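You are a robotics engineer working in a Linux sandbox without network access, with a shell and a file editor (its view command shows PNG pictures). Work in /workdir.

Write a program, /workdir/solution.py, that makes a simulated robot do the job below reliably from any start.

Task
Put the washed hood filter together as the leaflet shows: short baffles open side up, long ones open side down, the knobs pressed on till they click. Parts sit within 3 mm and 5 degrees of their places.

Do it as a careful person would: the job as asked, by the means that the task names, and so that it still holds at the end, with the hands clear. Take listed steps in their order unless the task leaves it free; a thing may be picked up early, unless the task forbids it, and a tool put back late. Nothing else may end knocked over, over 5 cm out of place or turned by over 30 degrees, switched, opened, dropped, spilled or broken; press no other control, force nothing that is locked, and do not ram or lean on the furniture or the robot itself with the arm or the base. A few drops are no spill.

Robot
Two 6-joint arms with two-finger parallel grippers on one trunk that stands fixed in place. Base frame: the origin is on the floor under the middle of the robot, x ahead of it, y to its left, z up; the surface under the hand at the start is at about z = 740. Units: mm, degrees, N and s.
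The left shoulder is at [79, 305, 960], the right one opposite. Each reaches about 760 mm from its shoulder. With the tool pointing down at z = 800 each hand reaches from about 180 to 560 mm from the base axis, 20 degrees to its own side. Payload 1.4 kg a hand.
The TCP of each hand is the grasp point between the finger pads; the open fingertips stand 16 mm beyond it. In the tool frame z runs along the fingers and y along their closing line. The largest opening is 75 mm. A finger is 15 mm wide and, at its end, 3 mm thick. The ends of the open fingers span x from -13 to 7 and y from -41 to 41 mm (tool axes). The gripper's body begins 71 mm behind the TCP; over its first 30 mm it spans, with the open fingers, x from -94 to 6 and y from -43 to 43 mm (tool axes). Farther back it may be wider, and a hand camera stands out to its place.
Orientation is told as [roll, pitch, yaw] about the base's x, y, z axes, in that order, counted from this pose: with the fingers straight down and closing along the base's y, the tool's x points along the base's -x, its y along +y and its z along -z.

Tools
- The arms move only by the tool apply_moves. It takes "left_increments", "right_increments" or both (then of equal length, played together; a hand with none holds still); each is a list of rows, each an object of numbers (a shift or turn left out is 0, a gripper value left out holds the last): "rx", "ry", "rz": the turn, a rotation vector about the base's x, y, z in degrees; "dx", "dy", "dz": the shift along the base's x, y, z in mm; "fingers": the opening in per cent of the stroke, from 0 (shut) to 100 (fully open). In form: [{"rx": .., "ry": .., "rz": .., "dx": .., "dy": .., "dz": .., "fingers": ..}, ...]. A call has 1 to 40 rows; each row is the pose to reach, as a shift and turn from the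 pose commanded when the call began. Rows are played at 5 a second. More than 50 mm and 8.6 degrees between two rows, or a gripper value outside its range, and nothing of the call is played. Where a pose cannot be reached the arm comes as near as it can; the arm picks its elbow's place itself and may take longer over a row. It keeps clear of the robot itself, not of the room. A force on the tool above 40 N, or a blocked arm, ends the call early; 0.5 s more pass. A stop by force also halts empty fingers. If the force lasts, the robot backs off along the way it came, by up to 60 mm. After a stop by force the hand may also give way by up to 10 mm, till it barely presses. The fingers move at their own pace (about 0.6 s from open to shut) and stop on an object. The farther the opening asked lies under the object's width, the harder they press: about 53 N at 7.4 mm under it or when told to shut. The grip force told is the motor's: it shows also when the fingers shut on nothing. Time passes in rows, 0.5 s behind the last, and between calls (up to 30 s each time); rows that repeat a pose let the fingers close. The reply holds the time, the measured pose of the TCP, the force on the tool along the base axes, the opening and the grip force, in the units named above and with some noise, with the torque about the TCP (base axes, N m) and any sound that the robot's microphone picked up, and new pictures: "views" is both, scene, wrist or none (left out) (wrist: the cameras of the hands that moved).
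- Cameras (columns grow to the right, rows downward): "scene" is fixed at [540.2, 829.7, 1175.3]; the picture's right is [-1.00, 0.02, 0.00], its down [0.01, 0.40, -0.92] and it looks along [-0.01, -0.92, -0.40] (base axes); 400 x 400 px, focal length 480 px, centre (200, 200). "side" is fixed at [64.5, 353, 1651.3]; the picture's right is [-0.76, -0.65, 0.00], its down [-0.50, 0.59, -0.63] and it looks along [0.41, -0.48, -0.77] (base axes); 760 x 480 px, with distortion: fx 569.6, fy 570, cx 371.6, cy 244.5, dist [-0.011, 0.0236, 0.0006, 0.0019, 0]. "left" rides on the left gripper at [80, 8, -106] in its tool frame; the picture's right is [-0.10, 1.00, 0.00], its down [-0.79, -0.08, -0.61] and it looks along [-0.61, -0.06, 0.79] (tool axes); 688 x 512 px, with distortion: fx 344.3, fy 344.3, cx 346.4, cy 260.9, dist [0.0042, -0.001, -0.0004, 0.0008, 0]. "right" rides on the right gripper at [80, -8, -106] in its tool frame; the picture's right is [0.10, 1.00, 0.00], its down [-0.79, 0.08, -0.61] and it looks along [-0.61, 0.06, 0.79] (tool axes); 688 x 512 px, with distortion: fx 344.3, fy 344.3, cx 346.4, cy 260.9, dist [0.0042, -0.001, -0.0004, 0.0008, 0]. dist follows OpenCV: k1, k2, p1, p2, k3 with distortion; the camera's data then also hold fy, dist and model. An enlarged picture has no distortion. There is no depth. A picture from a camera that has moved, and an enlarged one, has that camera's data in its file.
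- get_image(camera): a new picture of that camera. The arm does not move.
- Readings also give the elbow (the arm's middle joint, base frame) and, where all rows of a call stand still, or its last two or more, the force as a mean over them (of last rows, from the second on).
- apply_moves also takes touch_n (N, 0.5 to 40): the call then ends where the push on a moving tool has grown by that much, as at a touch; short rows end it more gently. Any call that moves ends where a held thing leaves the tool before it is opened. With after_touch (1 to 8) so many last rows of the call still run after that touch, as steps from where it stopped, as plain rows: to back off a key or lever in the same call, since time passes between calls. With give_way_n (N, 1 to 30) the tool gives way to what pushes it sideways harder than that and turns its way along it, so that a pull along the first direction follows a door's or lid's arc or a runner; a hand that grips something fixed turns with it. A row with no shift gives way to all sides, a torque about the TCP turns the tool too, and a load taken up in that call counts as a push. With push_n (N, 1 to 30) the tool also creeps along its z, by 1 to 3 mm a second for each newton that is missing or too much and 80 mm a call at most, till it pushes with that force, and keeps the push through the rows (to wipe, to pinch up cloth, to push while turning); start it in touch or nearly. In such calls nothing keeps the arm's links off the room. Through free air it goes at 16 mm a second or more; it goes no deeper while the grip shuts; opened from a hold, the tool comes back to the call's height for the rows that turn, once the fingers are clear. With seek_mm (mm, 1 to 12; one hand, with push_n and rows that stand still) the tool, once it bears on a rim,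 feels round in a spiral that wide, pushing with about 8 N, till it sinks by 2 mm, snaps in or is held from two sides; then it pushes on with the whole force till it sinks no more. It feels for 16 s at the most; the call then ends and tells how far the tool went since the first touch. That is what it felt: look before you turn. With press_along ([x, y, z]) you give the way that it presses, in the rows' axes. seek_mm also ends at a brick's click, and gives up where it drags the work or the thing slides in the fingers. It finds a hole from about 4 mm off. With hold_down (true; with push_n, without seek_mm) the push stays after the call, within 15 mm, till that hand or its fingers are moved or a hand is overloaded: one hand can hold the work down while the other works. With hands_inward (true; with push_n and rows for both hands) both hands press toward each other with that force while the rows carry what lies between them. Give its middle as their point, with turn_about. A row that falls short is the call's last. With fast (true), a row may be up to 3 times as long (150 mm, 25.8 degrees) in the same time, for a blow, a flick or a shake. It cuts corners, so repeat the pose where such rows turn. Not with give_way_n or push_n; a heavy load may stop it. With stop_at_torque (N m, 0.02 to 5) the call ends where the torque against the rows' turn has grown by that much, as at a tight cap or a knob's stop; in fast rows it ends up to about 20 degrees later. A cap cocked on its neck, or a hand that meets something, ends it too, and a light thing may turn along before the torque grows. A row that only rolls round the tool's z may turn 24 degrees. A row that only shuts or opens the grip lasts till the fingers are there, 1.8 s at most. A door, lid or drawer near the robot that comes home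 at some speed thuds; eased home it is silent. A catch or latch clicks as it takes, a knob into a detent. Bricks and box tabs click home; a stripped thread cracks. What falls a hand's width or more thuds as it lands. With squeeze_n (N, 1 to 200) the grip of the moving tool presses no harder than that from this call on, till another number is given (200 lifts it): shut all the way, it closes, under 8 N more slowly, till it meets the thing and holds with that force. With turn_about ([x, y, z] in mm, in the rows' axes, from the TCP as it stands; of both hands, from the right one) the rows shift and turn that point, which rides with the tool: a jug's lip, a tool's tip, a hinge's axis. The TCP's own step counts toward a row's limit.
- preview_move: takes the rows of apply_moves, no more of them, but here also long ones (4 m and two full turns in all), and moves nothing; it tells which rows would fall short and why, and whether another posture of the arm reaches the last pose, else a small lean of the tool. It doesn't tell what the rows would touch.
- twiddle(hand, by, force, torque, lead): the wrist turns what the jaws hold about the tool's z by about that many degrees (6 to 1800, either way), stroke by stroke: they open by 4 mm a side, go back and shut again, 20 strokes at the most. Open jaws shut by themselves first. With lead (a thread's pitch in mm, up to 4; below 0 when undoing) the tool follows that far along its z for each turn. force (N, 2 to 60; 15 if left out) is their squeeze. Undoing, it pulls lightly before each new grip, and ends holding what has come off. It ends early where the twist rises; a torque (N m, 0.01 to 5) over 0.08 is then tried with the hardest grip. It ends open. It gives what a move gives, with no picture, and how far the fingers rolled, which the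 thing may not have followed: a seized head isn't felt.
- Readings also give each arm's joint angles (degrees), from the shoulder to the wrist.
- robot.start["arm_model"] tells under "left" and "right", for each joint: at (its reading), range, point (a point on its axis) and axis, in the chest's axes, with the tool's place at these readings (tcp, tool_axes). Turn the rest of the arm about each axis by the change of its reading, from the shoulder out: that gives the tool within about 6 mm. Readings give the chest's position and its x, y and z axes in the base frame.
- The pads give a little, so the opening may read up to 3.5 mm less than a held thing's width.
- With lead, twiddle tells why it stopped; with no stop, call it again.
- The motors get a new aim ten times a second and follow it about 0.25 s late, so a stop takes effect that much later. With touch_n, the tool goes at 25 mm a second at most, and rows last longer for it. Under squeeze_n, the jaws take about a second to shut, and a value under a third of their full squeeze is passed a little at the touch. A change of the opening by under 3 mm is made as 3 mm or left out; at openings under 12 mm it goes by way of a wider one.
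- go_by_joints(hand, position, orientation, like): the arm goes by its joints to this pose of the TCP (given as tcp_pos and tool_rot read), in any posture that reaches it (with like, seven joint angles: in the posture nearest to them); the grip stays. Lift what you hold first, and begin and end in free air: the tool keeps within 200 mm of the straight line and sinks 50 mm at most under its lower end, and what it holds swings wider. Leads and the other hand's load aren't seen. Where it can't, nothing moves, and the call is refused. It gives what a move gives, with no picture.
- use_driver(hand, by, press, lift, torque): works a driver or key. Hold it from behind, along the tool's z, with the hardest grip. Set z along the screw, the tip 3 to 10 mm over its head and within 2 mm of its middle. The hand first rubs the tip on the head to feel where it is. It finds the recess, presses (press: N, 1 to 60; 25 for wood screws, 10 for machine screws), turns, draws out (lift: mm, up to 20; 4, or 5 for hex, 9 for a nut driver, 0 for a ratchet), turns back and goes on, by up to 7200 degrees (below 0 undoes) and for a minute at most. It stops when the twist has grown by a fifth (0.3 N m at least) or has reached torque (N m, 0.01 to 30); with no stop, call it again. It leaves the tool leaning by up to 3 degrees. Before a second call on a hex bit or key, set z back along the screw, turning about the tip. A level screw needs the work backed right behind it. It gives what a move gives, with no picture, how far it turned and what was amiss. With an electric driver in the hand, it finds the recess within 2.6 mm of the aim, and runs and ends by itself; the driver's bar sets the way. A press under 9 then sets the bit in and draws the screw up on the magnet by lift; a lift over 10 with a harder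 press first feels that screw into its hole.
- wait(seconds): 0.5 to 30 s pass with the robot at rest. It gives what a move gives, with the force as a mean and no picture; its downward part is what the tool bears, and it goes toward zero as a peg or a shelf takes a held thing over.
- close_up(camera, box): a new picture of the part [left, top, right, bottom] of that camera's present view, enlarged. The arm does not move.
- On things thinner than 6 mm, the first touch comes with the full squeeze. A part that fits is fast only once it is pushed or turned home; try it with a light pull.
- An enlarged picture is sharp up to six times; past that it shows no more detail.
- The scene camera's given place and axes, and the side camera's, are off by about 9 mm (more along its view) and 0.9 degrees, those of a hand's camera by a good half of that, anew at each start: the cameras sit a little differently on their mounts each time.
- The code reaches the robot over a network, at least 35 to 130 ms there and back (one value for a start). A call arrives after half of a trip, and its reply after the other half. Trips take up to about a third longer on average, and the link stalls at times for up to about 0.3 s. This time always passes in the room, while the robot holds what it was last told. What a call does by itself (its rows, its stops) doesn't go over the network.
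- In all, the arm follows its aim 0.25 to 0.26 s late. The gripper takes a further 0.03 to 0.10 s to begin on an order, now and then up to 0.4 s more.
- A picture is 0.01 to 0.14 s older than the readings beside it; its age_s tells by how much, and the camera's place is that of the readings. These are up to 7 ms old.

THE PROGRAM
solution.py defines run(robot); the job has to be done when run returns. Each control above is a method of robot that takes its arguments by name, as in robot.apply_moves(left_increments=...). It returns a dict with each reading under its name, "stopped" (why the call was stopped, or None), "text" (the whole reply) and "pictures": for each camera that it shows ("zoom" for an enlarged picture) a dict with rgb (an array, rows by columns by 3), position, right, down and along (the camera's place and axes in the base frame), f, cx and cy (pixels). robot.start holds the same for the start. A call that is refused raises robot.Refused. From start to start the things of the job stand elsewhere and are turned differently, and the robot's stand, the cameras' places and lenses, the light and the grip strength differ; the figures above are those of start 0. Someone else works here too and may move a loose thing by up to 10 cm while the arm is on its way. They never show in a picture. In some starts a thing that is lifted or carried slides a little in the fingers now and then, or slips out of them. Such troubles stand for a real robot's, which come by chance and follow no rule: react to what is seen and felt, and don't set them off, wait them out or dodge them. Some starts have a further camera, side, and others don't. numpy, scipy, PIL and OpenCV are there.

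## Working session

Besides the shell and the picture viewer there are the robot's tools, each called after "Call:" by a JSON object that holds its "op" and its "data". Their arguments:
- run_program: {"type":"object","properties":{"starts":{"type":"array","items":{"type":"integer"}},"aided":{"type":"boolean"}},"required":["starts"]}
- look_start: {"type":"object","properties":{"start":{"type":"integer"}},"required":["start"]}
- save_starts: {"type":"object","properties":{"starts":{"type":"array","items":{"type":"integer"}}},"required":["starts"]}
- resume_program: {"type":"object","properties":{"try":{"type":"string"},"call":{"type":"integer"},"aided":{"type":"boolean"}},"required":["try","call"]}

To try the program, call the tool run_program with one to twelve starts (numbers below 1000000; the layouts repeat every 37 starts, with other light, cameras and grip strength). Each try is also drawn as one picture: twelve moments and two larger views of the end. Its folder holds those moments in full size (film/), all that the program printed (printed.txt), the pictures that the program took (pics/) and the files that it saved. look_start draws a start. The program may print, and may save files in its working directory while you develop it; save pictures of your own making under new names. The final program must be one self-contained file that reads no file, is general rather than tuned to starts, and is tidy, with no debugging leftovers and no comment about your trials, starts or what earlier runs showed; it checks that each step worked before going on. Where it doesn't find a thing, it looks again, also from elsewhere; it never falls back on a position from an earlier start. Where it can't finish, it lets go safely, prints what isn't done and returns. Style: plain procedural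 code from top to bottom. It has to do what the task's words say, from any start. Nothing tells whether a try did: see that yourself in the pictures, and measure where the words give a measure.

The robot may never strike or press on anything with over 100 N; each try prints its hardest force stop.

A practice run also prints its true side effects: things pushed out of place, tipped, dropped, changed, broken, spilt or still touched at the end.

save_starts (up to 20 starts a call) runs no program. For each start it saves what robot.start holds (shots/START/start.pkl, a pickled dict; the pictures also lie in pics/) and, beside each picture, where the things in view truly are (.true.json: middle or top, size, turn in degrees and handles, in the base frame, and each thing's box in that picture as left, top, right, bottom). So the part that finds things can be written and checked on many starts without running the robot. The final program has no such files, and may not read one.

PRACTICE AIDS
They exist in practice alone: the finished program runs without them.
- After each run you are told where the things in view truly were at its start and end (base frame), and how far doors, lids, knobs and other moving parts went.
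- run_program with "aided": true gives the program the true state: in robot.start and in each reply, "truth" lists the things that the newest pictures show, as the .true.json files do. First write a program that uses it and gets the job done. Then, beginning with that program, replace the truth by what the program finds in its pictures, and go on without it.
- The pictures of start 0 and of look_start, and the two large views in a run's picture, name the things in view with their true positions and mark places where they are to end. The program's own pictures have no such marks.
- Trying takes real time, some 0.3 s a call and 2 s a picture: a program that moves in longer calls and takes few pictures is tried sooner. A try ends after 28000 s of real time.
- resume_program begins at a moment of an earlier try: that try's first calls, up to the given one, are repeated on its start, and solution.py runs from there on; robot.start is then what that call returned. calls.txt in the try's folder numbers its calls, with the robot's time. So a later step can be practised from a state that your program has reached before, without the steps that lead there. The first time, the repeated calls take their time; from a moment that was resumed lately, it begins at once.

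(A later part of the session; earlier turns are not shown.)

Call:
{"op": "run_program", "data": {"starts": [36,399,403,384,405,371]}}

```text
start 36: the program ran to its end; ended at 1211 s after 629 calls; force stops 0; side effects: none; picture: runs/042_start36/film.png
truly, at the start (base frame, mm): filter frame middle [641.0, 2.0, 763.0], turned -92.0 degrees; short baffle middle [449.0, 329.0, 750.0], turned 7.0 degrees; short baffle middle [511.0, 340.0, 750.0], turned 5.0 degrees; short baffle middle [574.0, 342.0, 750.0], turned 7.0 degrees; short baffle middle [637.0, 353.0, 750.0], turned 5.0 degrees; short baffle middle [700.0, 356.0, 750.0], turned 7.0 degrees; long baffle middle [519.0, -328.0, 750.0], turned -7.0 degrees; long baffle middle [582.0, -330.0, 750.0], turned -5.0 degrees; long baffle middle [645.0, -340.0, 750.0], turned -7.0 degrees; long baffle middle [708.0, -342.0, 750.0], turned -5.0 degrees; clamp bar middle [397.0, 6.0, 762.0], turned -90.0 degrees; clamp bar middle [445.0, 6.0, 762.0], turned -90.0 degrees; black snap knob middle [465.0, -239.0, 754.0], turned -96.0 degrees; black snap knob middle [459.0, -293.0, 754.0], turned -96.0 degrees; black snap knob middle [454.0, -346.0, 754.0], turned -96.0 degrees; black snap knob middle [449.0, -400.0, 754.0], turned -96.0 degrees
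truly, at the end (base frame, mm): filter frame middle [608.0, 2.0, 763.0], turned -89.0 degrees; short baffle middle [610.0, -102.0, 754.0], turned 91.0 degrees; short baffle middle [608.0, -51.0, 754.0], turned -89.0 degrees; short baffle middle [607.0, 1.0, 754.0], turned 91.0 degrees; short baffle middle [606.0, 54.0, 754.0], turned -89.0 degrees; short baffle middle [605.0, 106.0, 754.0], turned 91.0 degrees; long baffle middle [606.0, 79.0, 760.0], turned -89.0 degrees; long baffle middle [608.0, 28.0, 760.0], turned -89.0 degrees; long baffle middle [609.0, -24.0, 760.0], turned -89.0 degrees; long baffle middle [609.0, -77.0, 760.0], turned 91.0 degrees; clamp bar middle [696.0, 2.0, 785.0], turned -89.0 degrees; clamp bar middle [519.0, 1.0, 785.0], turned -89.0 degrees; black snap knob middle [522.0, -132.0, 784.0], turned -96.0 degrees; black snap knob middle [699.0, -129.0, 784.0], turned -126.0 degrees; black snap knob middle [517.0, 132.0, 784.0], turned -7.0 degrees; black snap knob middle [694.0, 135.0, 784.0], turned -66.0 degrees
The filter is assembled.

start 399: the program ran to its end; ended at 995 s after 548 calls; force stops 0; side effects: none; picture: runs/042_start399/film.png
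truly, at the start (base frame, mm): filter frame middle [652.0, -66.0, 763.0], turned 94.0 degrees; short baffle middle [427.0, 303.0, 750.0], turned -4.0 degrees; short baffle middle [490.0, 302.0, 750.0], turned -6.0 degrees; short baffle middle [553.0, 292.0, 750.0], turned -4.0 degrees; short baffle middle [616.0, 290.0, 750.0], turned -6.0 degrees; short baffle middle [678.0, 281.0, 750.0], turned -4.0 degrees; long baffle middle [509.0, -432.0, 750.0], turned 10.0 degrees; long baffle middle [570.0, -416.0, 750.0], turned 12.0 degrees; long baffle middle [633.0, -409.0, 750.0], turned 10.0 degrees; long baffle middle [694.0, -393.0, 750.0], turned 12.0 degrees; clamp bar middle [396.0, -68.0, 762.0], turned -89.0 degrees; clamp bar middle [444.0, -67.0, 762.0], turned -89.0 degrees; black snap knob middle [432.0, -362.0, 754.0], turned -79.0 degrees; black snap knob middle [442.0, -415.0, 754.0], turned -79.0 degrees; black snap knob middle [451.0, -468.0, 754.0], turned -79.0 degrees; black snap knob middle [461.0, -521.0, 754.0], turned -79.0 degrees
truly, at the end (base frame, mm): filter frame middle [615.0, -70.0, 763.0], turned 98.0 degrees; short baffle middle [630.0, -173.0, 754.0], turned -81.0 degrees; short baffle middle [622.0, -121.0, 754.0], turned -81.0 degrees; short baffle middle [614.0, -71.0, 754.0], turned -82.0 degrees; short baffle middle [607.0, -19.0, 754.0], turned -81.0 degrees; short baffle middle [599.0, 33.0, 754.0], turned -81.0 degrees; long baffle middle [603.0, 7.0, 760.0], turned 98.0 degrees; long baffle middle [611.0, -44.0, 760.0], turned 99.0 degrees; long baffle middle [618.0, -96.0, 760.0], turned 99.0 degrees; long baffle middle [627.0, -147.0, 760.0], turned 99.0 degrees; clamp bar middle [702.0, -58.0, 785.0], turned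 -81.0 degrees; clamp bar middle [526.0, -83.0, 785.0], turned -81.0 degrees; black snap knob middle [683.0, 73.0, 784.0], turned 19.0 degrees; black snap knob middle [508.0, 47.0, 784.0], turned -27.0 degrees; black snap knob middle [722.0, -188.0, 784.0], turned -11.0 degrees; black snap knob middle [547.0, -214.0, 784.0], turned -42.0 degrees
The filter is assembled.

start 403: the program ran to its end; ended at 919 s after 533 calls; force stops 0; side effects: none; picture: runs/042_start403/film.png
truly, at the start (base frame, mm): filter frame middle [643.0, 20.0, 763.0], turned -84.0 degrees; short baffle middle [426.0, 368.0, 750.0], turned -3.0 degrees; short baffle middle [489.0, 368.0, 750.0], turned -5.0 degrees; short baffle middle [552.0, 359.0, 750.0], turned -3.0 degrees; short baffle middle [615.0, 359.0, 750.0], turned -5.0 degrees; short baffle middle [677.0, 350.0, 750.0], turned -3.0 degrees; long baffle middle [483.0, -325.0, 750.0], turned -1.0 degrees; long baffle middle [546.0, -321.0, 750.0], turned 1.0 degrees; long baffle middle [609.0, -325.0, 750.0], turned -1.0 degrees; long baffle middle [672.0, -321.0, 750.0], turned 1.0 degrees; clamp bar middle [411.0, 0.0, 762.0], turned -90.0 degrees; clamp bar middle [459.0, 0.0, 762.0], turned -90.0 degrees; black snap knob middle [420.0, -241.0, 754.0], turned -90.0 degrees; black snap knob middle [420.0, -295.0, 754.0], turned -90.0 degrees; black snap knob middle [420.0, -349.0, 754.0], turned -90.0 degrees; black snap knob middle [420.0, -403.0, 754.0], turned -90.0 degrees
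truly, at the end (base frame, mm): filter frame middle [604.0, 20.0, 763.0], turned -95.0 degrees; short baffle middle [595.0, -84.0, 754.0], turned -95.0 degrees; short baffle middle [599.0, -32.0, 754.0], turned -95.0 degrees; short baffle middle [604.0, 20.0, 754.0], turned -95.0 degrees; short baffle middle [609.0, 72.0, 754.0], turned -95.0 degrees; short baffle middle [613.0, 123.0, 754.0], turned -95.0 degrees; long baffle middle [612.0, 98.0, 760.0], turned 85.0 degrees; long baffle middle [606.0, 45.0, 760.0], turned 85.0 degrees; long baffle middle [602.0, -6.0, 760.0], turned 85.0 degrees; long baffle middle [596.0, -57.0, 760.0], turned 85.0 degrees; clamp bar middle [692.0, 12.0, 785.0], turned -95.0 degrees; clamp bar middle [516.0, 27.0, 785.0], turned -95.0 degrees; black snap knob middle [704.0, 143.0, 784.0], turned -50.0 degrees; black snap knob middle [528.0, 160.0, 784.0], turned -5.0 degrees; black snap knob middle [680.0, -120.0, 784.0], turned -6.0 degrees; black snap knob middle [504.0, -103.0, 784.0], turned -50.0 degrees
The filter is assembled.

start 384: the program ran to its end; ended at 950 s after 525 calls; force stops 0; side effects: none; picture: runs/042_start384/film.png
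truly, at the start (base frame, mm): filter frame middle [623.0, 96.0, 763.0], turned -89.0 degrees; short baffle middle [423.0, 432.0, 750.0], turned 12.0 degrees; short baffle middle [484.0, 448.0, 750.0], turned 10.0 degrees; short baffle middle [547.0, 456.0, 750.0], turned 12.0 degrees; short baffle middle [608.0, 472.0, 750.0], turned 10.0 degrees; short baffle middle [670.0, 480.0, 750.0], turned 12.0 degrees; long baffle middle [504.0, -270.0, 750.0], turned 2.0 degrees; long baffle middle [567.0, -263.0, 750.0], turned 4.0 degrees; long baffle middle [630.0, -264.0, 750.0], turned 2.0 degrees; long baffle middle [692.0, -257.0, 750.0], turned 4.0 degrees; clamp bar middle [394.0, 121.0, 762.0], turned -88.0 degrees; clamp bar middle [442.0, 123.0, 762.0], turned -88.0 degrees; black snap knob middle [437.0, -191.0, 754.0], turned -87.0 degrees; black snap knob middle [439.0, -245.0, 754.0], turned -87.0 degrees; black snap knob middle [442.0, -299.0, 754.0], turned -87.0 degrees; black snap knob middle [445.0, -353.0, 754.0], turned -87.0 degrees
truly, at the end (base frame, mm): filter frame middle [603.0, 99.0, 763.0], turned -96.0 degrees; short baffle middle [593.0, -5.0, 754.0], turned -95.0 degrees; short baffle middle [597.0, 47.0, 754.0], turned -96.0 degrees; short baffle middle [604.0, 99.0, 754.0], turned -96.0 degrees; short baffle middle [608.0, 150.0, 754.0], turned -96.0 degrees; short baffle middle [613.0, 202.0, 754.0], turned -96.0 degrees; long baffle middle [611.0, 176.0, 760.0], turned -96.0 degrees; long baffle middle [606.0, 125.0, 760.0], turned -96.0 degrees; long baffle middle [600.0, 74.0, 760.0], turned -96.0 degrees; long baffle middle [596.0, 21.0, 760.0], turned -96.0 degrees; clamp bar middle [692.0, 91.0, 785.0], turned -96.0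 degrees; clamp bar middle [515.0, 107.0, 785.0], turned -96.0 degrees; black snap knob middle [704.0, 221.0, 784.0], turned -46.0 degrees; black snap knob middle [528.0, 239.0, 784.0], turned -32.0 degrees; black snap knob middle [678.0, -41.0, 784.0], turned -16.0 degrees; black snap knob middle [502.0, -24.0, 784.0], turned -47.0 degrees
The filter is assembled.

start 405: the program ran to its end; ended at 1030 s after 592 calls; force stops 0; side effects: none; picture: runs/042_start405/film.png
truly, at the start (base frame, mm): filter frame middle [644.0, -58.0, 763.0], turned -93.0 degrees; short baffle middle [444.0, 287.0, 750.0], turned 6.0 degrees; short baffle middle [506.0, 295.0, 750.0], turned 4.0 degrees; short baffle middle [570.0, 296.0, 750.0], turned 6.0 degrees; short baffle middle [632.0, 305.0, 750.0], turned 4.0 degrees; short baffle middle [695.0, 306.0, 750.0], turned 6.0 degrees; long baffle middle [489.0, -398.0, 750.0], turned -9.0 degrees; long baffle middle [552.0, -403.0, 750.0], turned -7.0 degrees; long baffle middle [614.0, -415.0, 750.0], turned -9.0 degrees; long baffle middle [677.0, -420.0, 750.0], turned -7.0 degrees; clamp bar middle [396.0, -34.0, 762.0], turned -88.0 degrees; clamp bar middle [444.0, -33.0, 762.0], turned -88.0 degrees; black snap knob middle [438.0, -307.0, 754.0], turned -98.0 degrees; black snap knob middle [430.0, -361.0, 754.0], turned -98.0 degrees; black snap knob middle [423.0, -414.0, 754.0], turned -98.0 degrees; black snap knob middle [416.0, -468.0, 754.0], turned -98.0 degrees
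truly, at the end (base frame, mm): filter frame middle [619.0, -61.0, 763.0], turned -85.0 degrees; short baffle middle [628.0, -164.0, 754.0], turned 95.0 degrees; short baffle middle [622.0, -112.0, 754.0], turned 95.0 degrees; short baffle middle [618.0, -60.0, 754.0], turned 95.0 degrees; short baffle middle [613.0, -9.0, 754.0], turned 95.0 degrees; short baffle middle [609.0, 42.0, 754.0], turned 95.0 degrees; long baffle middle [611.0, 17.0, 760.0], turned 95.0 degrees; long baffle middle [616.0, -35.0, 760.0], turned 95.0 degrees; long baffle middle [621.0, -86.0, 760.0], turned 95.0 degrees; long baffle middle [626.0, -138.0, 760.0], turned 95.0 degrees; clamp bar middle [706.0, -54.0, 785.0], turned -85.0 degrees; clamp bar middle [530.0, -68.0, 785.0], turned -85.0 degrees; black snap knob middle [542.0, -200.0, 784.0], turned -78.0 degrees; black snap knob middle [718.0, -185.0, 784.0], turned -124.0 degrees; black snap knob middle [519.0, 63.0, 784.0], turned -77.0 degrees; black snap knob middle [695.0, 78.0, 784.0], turned -17.0 degrees
The filter is assembled.

start 371: the program ran to its end; ended at 952 s after 516 calls; force stops 0; side effects: none; picture: runs/042_start371/film.png
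truly, at the start (base frame, mm): filter frame middle [614.0, -60.0, 763.0], turned -90.0 degrees; short baffle middle [424.0, 283.0, 750.0], turned -2.0 degrees; short baffle middle [487.0, 283.0, 750.0], turned -4.0 degrees; short baffle middle [550.0, 275.0, 750.0], turned -2.0 degrees; short baffle middle [613.0, 276.0, 750.0], turned -4.0 degrees; short baffle middle [675.0, 268.0, 750.0], turned -2.0 degrees; long baffle middle [488.0, -382.0, 750.0], turned -2.0 degrees; long baffle middle [551.0, -379.0, 750.0], turned 0.0 degrees; long baffle middle [614.0, -384.0, 750.0], turned -2.0 degrees; long baffle middle [677.0, -381.0, 750.0], turned 0.0 degrees; clamp bar middle [405.0, -47.0, 762.0], turned -92.0 degrees; clamp bar middle [453.0, -49.0, 762.0], turned -92.0 degrees; black snap knob middle [427.0, -298.0, 754.0], turned -91.0 degrees; black snap knob middle [426.0, -352.0, 754.0], turned -91.0 degrees; black snap knob middle [425.0, -406.0, 754.0], turned -91.0 degrees; black snap knob middle [424.0, -460.0, 754.0], turned -91.0 degrees
truly, at the end (base frame, mm): filter frame middle [607.0, -60.0, 763.0], turned -87.0 degrees; short baffle middle [610.0, -163.0, 754.0], turned -88.0 degrees; short baffle middle [608.0, -112.0, 754.0], turned -87.0 degrees; short baffle middle [607.0, -59.0, 754.0], turned -87.0 degrees; short baffle middle [604.0, -8.0, 754.0], turned -88.0 degrees; short baffle middle [602.0, 45.0, 754.0], turned 92.0 degrees; long baffle middle [604.0, 19.0, 760.0], turned 93.0 degrees; long baffle middle [605.0, -33.0, 760.0], turned 93.0 degrees; long baffle middle [608.0, -85.0, 760.0], turned 93.0 degrees; long baffle middle [610.0, -137.0, 760.0], turned 92.0 degrees; clamp bar middle [695.0, -56.0, 785.0], turned -88.0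 degrees; clamp bar middle [519.0, -63.0, 785.0], turned -87.0 degrees; black snap knob middle [524.0, -195.0, 784.0], turned -73.0 degrees; black snap knob middle [701.0, -187.0, 784.0], turned -14.0 degrees; black snap knob middle [512.0, 68.0, 784.0], turned 2.0 degrees; black snap knob middle [689.0, 76.0, 784.0], turned -13.0 degrees
The filter is assembled.
```

```bash
cd /workdir; for d in runs/042_*; do echo $d; cat $d/printed.txt; grep -c . $d/calls.txt; done
```

```text
runs/042_start36
The filter is assembled.
629
runs/042_start371
The filter is assembled.
516
runs/042_start384
The filter is assembled.
525
runs/042_start399
The filter is assembled.
548
runs/042_start403
The filter is assembled.
533
runs/042_start405
The filter is assembled.
592
```

Call:
{"op": "run_program", "data": {"starts": [1003,2052,3008,4020]}}

```text
start 1003: the program ran to its end; ended at 737 s after 436 calls; force stops 0; side effects: none; picture: runs/043_start1003/film.png
truly, at the start (base frame, mm): filter frame middle [525.0, -35.0, 763.0], turned -90.0 degrees; short baffle middle [390.0, 302.0, 750.0], turned 4.0 degrees; short baffle middle [453.0, 309.0, 750.0], turned 2.0 degrees; short baffle middle [516.0, 308.0, 750.0], turned 4.0 degrees; short baffle middle [579.0, 314.0, 750.0], turned 2.0 degrees; short baffle middle [642.0, 313.0, 750.0], turned 4.0 degrees; long baffle middle [424.0, -375.0, 750.0], turned -5.0 degrees; long baffle middle [487.0, -375.0, 750.0], turned -3.0 degrees; long baffle middle [550.0, -384.0, 750.0], turned -5.0 degrees; long baffle middle [613.0, -385.0, 750.0], turned -3.0 degrees; clamp bar middle [299.0, -54.0, 762.0], turned -88.0 degrees; clamp bar middle [347.0, -52.0, 762.0], turned -88.0 degrees; black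 snap knob middle [368.0, -287.0, 754.0], turned -94.0 degrees; black snap knob middle [364.0, -341.0, 754.0], turned -94.0 degrees; black snap knob middle [360.0, -395.0, 754.0], turned -94.0 degrees; black snap knob middle [355.0, -449.0, 754.0], turned -94.0 degrees
truly, at the end (base frame, mm): filter frame middle [525.0, -35.0, 763.0], turned -90.0 degrees; short baffle middle [526.0, -140.0, 754.0], turned 90.0 degrees; short baffle middle [526.0, -87.0, 754.0], turned 90.0 degrees; short baffle middle [526.0, -36.0, 754.0], turned 90.0 degrees; short baffle middle [526.0, 16.0, 754.0], turned -90.0 degrees; short baffle middle [525.0, 69.0, 754.0], turned 90.0 degrees; long baffle middle [525.0, 43.0, 760.0], turned 90.0 degrees; long baffle middle [525.0, -10.0, 760.0], turned 90.0 degrees; long baffle middle [525.0, -61.0, 760.0], turned 90.0 degrees; long baffle middle [525.0, -113.0, 760.0], turned 90.0 degrees; clamp bar middle [614.0, -36.0, 785.0], turned -90.0 degrees; clamp bar middle [436.0, -36.0, 785.0], turned -90.0 degrees; black snap knob middle [437.0, -167.0, 784.0], turned -78.0 degrees; black snap knob middle [614.0, -167.0, 784.0], turned -123.0 degrees; black snap knob middle [437.0, 97.0, 784.0], turned -78.0 degrees; black snap knob middle [614.0, 97.0, 784.0], turned -18.0 degrees
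The filter is assembled.

start 2052: the program ran to its end; ended at 859 s after 471 calls; force stops 0; side effects: none; picture: runs/043_start2052/film.png
truly, at the start (base frame, mm): filter frame middle [526.0, 146.0, 763.0], turned -89.0 degrees; short baffle middle [335.0, 474.0, 750.0], turned 10.0 degrees; short baffle middle [396.0, 487.0, 750.0], turned 8.0 degrees; short baffle middle [459.0, 493.0, 750.0], turned 10.0 degrees; short baffle middle [521.0, 507.0, 750.0], turned 8.0 degrees; short baffle middle [584.0, 512.0, 750.0], turned 10.0 degrees; long baffle middle [410.0, -203.0, 750.0], turned -3.0 degrees; long baffle middle [473.0, -201.0, 750.0], turned -1.0 degrees; long baffle middle [536.0, -206.0, 750.0], turned -3.0 degrees; long baffle middle [599.0, -204.0, 750.0], turned -1.0 degrees; clamp bar middle [294.0, 144.0, 762.0], turned -92.0 degrees; clamp bar middle [342.0, 142.0, 762.0], turned -92.0 degrees; black snap knob middle [349.0, -118.0, 754.0], turned -92.0 degrees; black snap knob middle [348.0, -172.0, 754.0], turned -92.0 degrees; black snap knob middle [347.0, -226.0, 754.0], turned -92.0 degrees; black snap knob middle [345.0, -280.0, 754.0], turned -92.0 degrees
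truly, at the end (base frame, mm): filter frame middle [527.0, 146.0, 763.0], turned -89.0 degrees; short baffle middle [528.0, 43.0, 754.0], turned -89.0 degrees; short baffle middle [528.0, 94.0, 754.0], turned -89.0 degrees; short baffle middle [528.0, 146.0, 754.0], turned -89.0 degrees; short baffle middle [525.0, 199.0, 754.0], turned -89.0 degrees; short baffle middle [526.0, 250.0, 754.0], turned -89.0 degrees; long baffle middle [526.0, 224.0, 760.0], turned 91.0 degrees; long baffle middle [527.0, 172.0, 760.0], turned 91.0 degrees; long baffle middle [527.0, 120.0, 760.0], turned -89.0 degrees; long baffle middle [528.0, 69.0, 760.0], turned -89.0 degrees; clamp bar middle [615.0, 147.0, 785.0], turned -89.0 degrees; clamp bar middle [438.0, 145.0, 785.0], turned -89.0 degrees; black snap knob middle [440.0, 13.0, 784.0], turned -90.0 degrees; black snap knob middle [617.0, 16.0, 784.0], turned -60.0 degrees; black snap knob middle [436.0, 277.0, 784.0], turned -75.0 degrees; black snap knob middle [613.0, 280.0, 784.0], turned -59.0 degrees
The filter is assembled.

start 3008: the program ran to its end; ended at 843 s after 465 calls; force stops 0; side effects: none; picture: runs/043_start3008/film.png
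truly, at the start (base frame, mm): filter frame middle [604.0, 31.0, 763.0], turned -86.0 degrees; short baffle middle [370.0, 383.0, 750.0], turned 0.0 degrees; short baffle middle [433.0, 386.0, 750.0], turned -2.0 degrees; short baffle middle [496.0, 380.0, 750.0], turned 0.0 degrees; short baffle middle [559.0, 383.0, 750.0], turned -2.0 degrees; short baffle middle [622.0, 377.0, 750.0], turned 0.0 degrees; long baffle middle [461.0, -280.0, 750.0], turned 2.0 degrees; long baffle middle [524.0, -272.0, 750.0], turned 4.0 degrees; long baffle middle [587.0, -272.0, 750.0], turned 2.0 degrees; long baffle middle [649.0, -264.0, 750.0], turned 4.0 degrees; clamp bar middle [340.0, 47.0, 762.0], turned -89.0 degrees; clamp bar middle [388.0, 48.0, 762.0], turned -89.0 degrees; black snap knob middle [393.0, -201.0, 754.0], turned -87.0 degrees; black snap knob middle [396.0, -255.0, 754.0], turned -87.0 degrees; black snap knob middle [400.0, -309.0, 754.0], turned -87.0 degrees; black snap knob middle [403.0, -362.0, 754.0], turned -87.0 degrees
truly, at the end (base frame, mm): filter frame middle [593.0, 30.0, 763.0], turned -89.0 degrees; short baffle middle [594.0, -75.0, 754.0], turned -89.0 degrees; short baffle middle [593.0, -23.0, 754.0], turned -89.0 degrees; short baffle middle [593.0, 29.0, 754.0], turned -89.0 degrees; short baffle middle [592.0, 81.0, 754.0], turned -89.0 degrees; short baffle middle [591.0, 134.0, 754.0], turned -89.0 degrees; long baffle middle [591.0, 107.0, 760.0], turned 91.0 degrees; long baffle middle [592.0, 56.0, 760.0], turned 91.0 degrees; long baffle middle [593.0, 3.0, 760.0], turned -89.0 degrees; long baffle middle [594.0, -48.0, 760.0], turned 91.0 degrees; clamp bar middle [681.0, 30.0, 785.0], turned -89.0 degrees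; clamp bar middle [505.0, 29.0, 785.0], turned -89.0 degrees; black snap knob middle [680.0, 163.0, 784.0], turned -41.0 degrees; black snap knob middle [503.0, 160.0, 784.0], turned -41.0 degrees; black snap knob middle [684.0, -101.0, 784.0], turned -12.0 degrees; black snap knob middle [507.0, -104.0, 784.0], turned -41.0 degrees
The filter is assembled.

start 4020: the program ran to its end; ended at 899 s after 522 calls; force stops 0; side effects: none; picture: runs/043_start4020/film.png
truly, at the start (base frame, mm): filter frame middle [590.0, 4.0, 763.0], turned -94.0 degrees; short baffle middle [368.0, 318.0, 750.0], turned 1.0 degrees; short baffle middle [431.0, 321.0, 750.0], turned -1.0 degrees; short baffle middle [494.0, 317.0, 750.0], turned 1.0 degrees; short baffle middle [557.0, 320.0, 750.0], turned -1.0 degrees; short baffle middle [620.0, 315.0, 750.0], turned 1.0 degrees; long baffle middle [422.0, -336.0, 750.0], turned -3.0 degrees; long baffle middle [485.0, -334.0, 750.0], turned -1.0 degrees; long baffle middle [548.0, -340.0, 750.0], turned -3.0 degrees; long baffle middle [611.0, -338.0, 750.0], turned -1.0 degrees; clamp bar middle [362.0, 2.0, 762.0], turned -87.0 degrees; clamp bar middle [410.0, 5.0, 762.0], turned -87.0 degrees; black snap knob middle [362.0, -251.0, 754.0], turned -92.0 degrees; black snap knob middle [360.0, -305.0, 754.0], turned -92.0 degrees; black snap knob middle [359.0, -359.0, 754.0], turned -92.0 degrees; black snap knob middle [357.0, -413.0, 754.0], turned -92.0 degrees
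truly, at the end (base frame, mm): filter frame middle [591.0, 4.0, 763.0], turned -94.0 degrees; short baffle middle [583.0, -100.0, 754.0], turned -95.0 degrees; short baffle middle [586.0, -48.0, 754.0], turned -94.0 degrees; short baffle middle [590.0, 3.0, 754.0], turned -94.0 degrees; short baffle middle [594.0, 56.0, 754.0], turned -94.0 degrees; short baffle middle [599.0, 107.0, 754.0], turned 86.0 degrees; long baffle middle [596.0, 81.0, 760.0], turned 85.0 degrees; long baffle middle [592.0, 30.0, 760.0], turned 86.0 degrees; long baffle middle [588.0, -23.0, 760.0], turned 86.0 degrees; long baffle middle [584.0, -74.0, 760.0], turned 85.0 degrees; clamp bar middle [678.0, -3.0, 785.0], turned -94.0 degrees; clamp bar middle [503.0, 10.0, 785.0], turned -95.0 degrees; black snap knob middle [492.0, -121.0, 784.0], turned -79.0 degrees; black snap knob middle [669.0, -135.0, 784.0], turned -7.0 degrees; black snap knob middle [513.0, 142.0, 784.0], turned 26.0 degrees; black snap knob middle [689.0, 128.0, 784.0], turned -22.0 degrees
The filter is assembled.
```

```bash
cd /workdir; for d in runs/043_*; do echo $d; cat $d/printed.txt; done; ls runs/042_start399; head -5 runs/042_start399/calls.txt | cut -c1-300
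```

```text
runs/043_start1003
The filter is assembled.
runs/043_start2052
The filter is assembled.
runs/043_start3008
The filter is assembled.
runs/043_start4020
The filter is assembled.
calls.txt
film
film.png
pics
printed.txt
solution.py
1 5.5 s apply_moves
2 9.8 s apply_moves
3 9.9 s get_image
4 17.1 s apply_moves
5 17.2 s get_image
```

View /workdir/runs/042_start399/film.png

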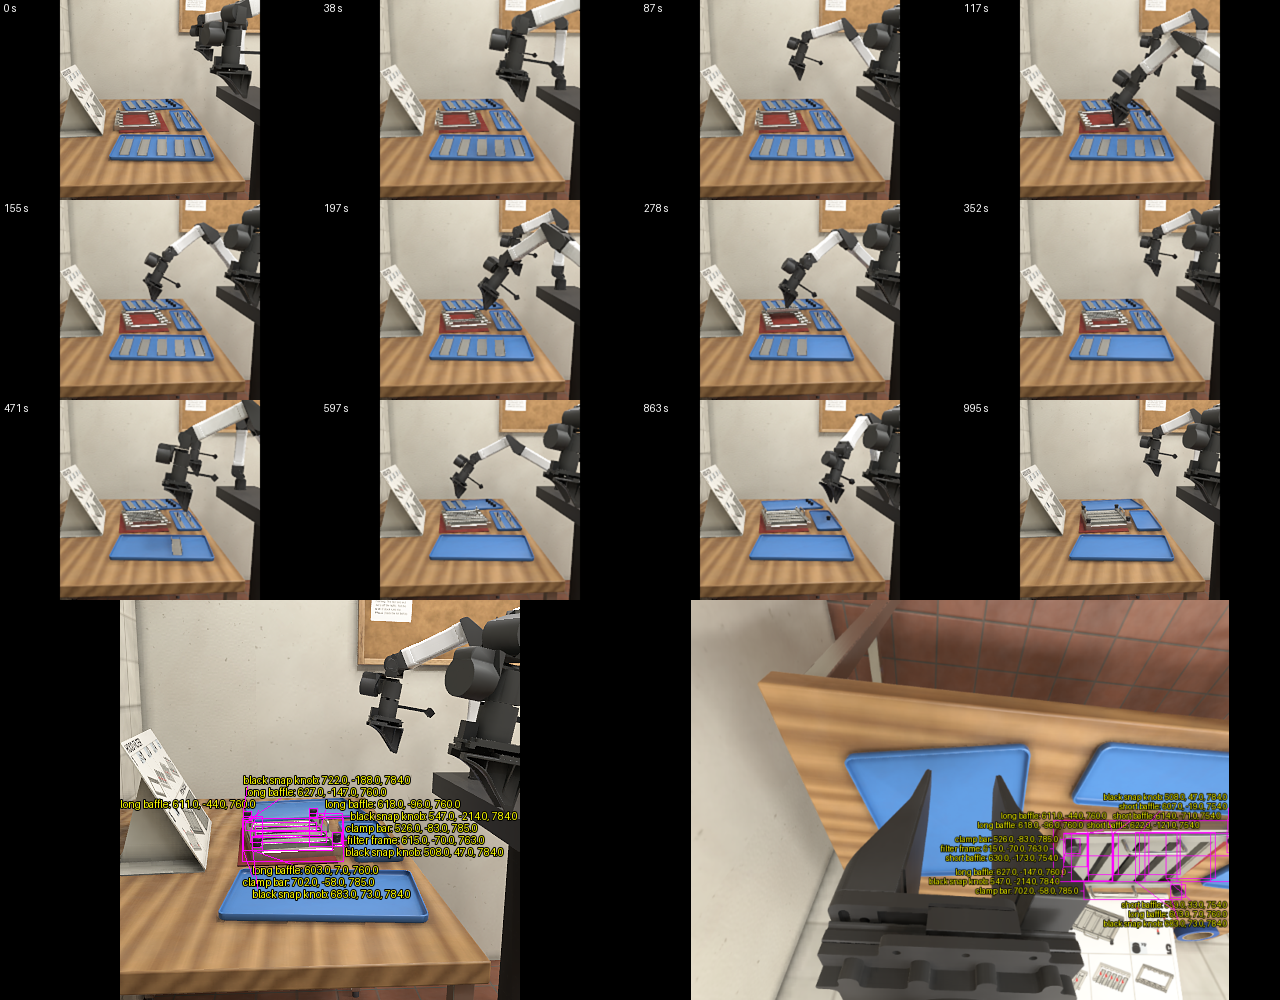

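```bash
cd /workdir; for d in runs/042_* runs/043_*; do cmp -s $d/solution.py solution.py && echo -n "same "; echo "$d: $(awk '{ $1="";$2="";$3=""; print }' $d/calls.txt | sort | uniq -c | tr '\n' ';' | cut -c1-200)"; done; grep -n "open(\|import \|pickle\|truth\|/workdir" solution.py; grep -c "print(" solution.py; python -c "import ast;ast.parse(open('solution.py').read());print('ok')"
```

```text
same runs/042_start36:     461    apply_moves;    168    get_image;
same runs/042_start371:     377    apply_moves;    139    get_image;
same runs/042_start384:     381    apply_moves;    144    get_image;
same runs/042_start399:     400    apply_moves;    148    get_image;
same runs/042_start403:     391    apply_moves;    142    get_image;
same runs/042_start405:     433    apply_moves;    159    get_image;
same runs/043_start1003:     313    apply_moves;    123    get_image;
same runs/043_start2052:     343    apply_moves;    128    get_image;
same runs/043_start3008:     334    apply_moves;    131    get_image;
same runs/043_start4020:     375    apply_moves;    147    get_image;
7:from itertools import product
8:from types import SimpleNamespace as Record
10:import cv2
11:import numpy as np
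12:from numpy.linalg import inv, norm
13:from scipy.spatial import ConvexHull
1
ok
```

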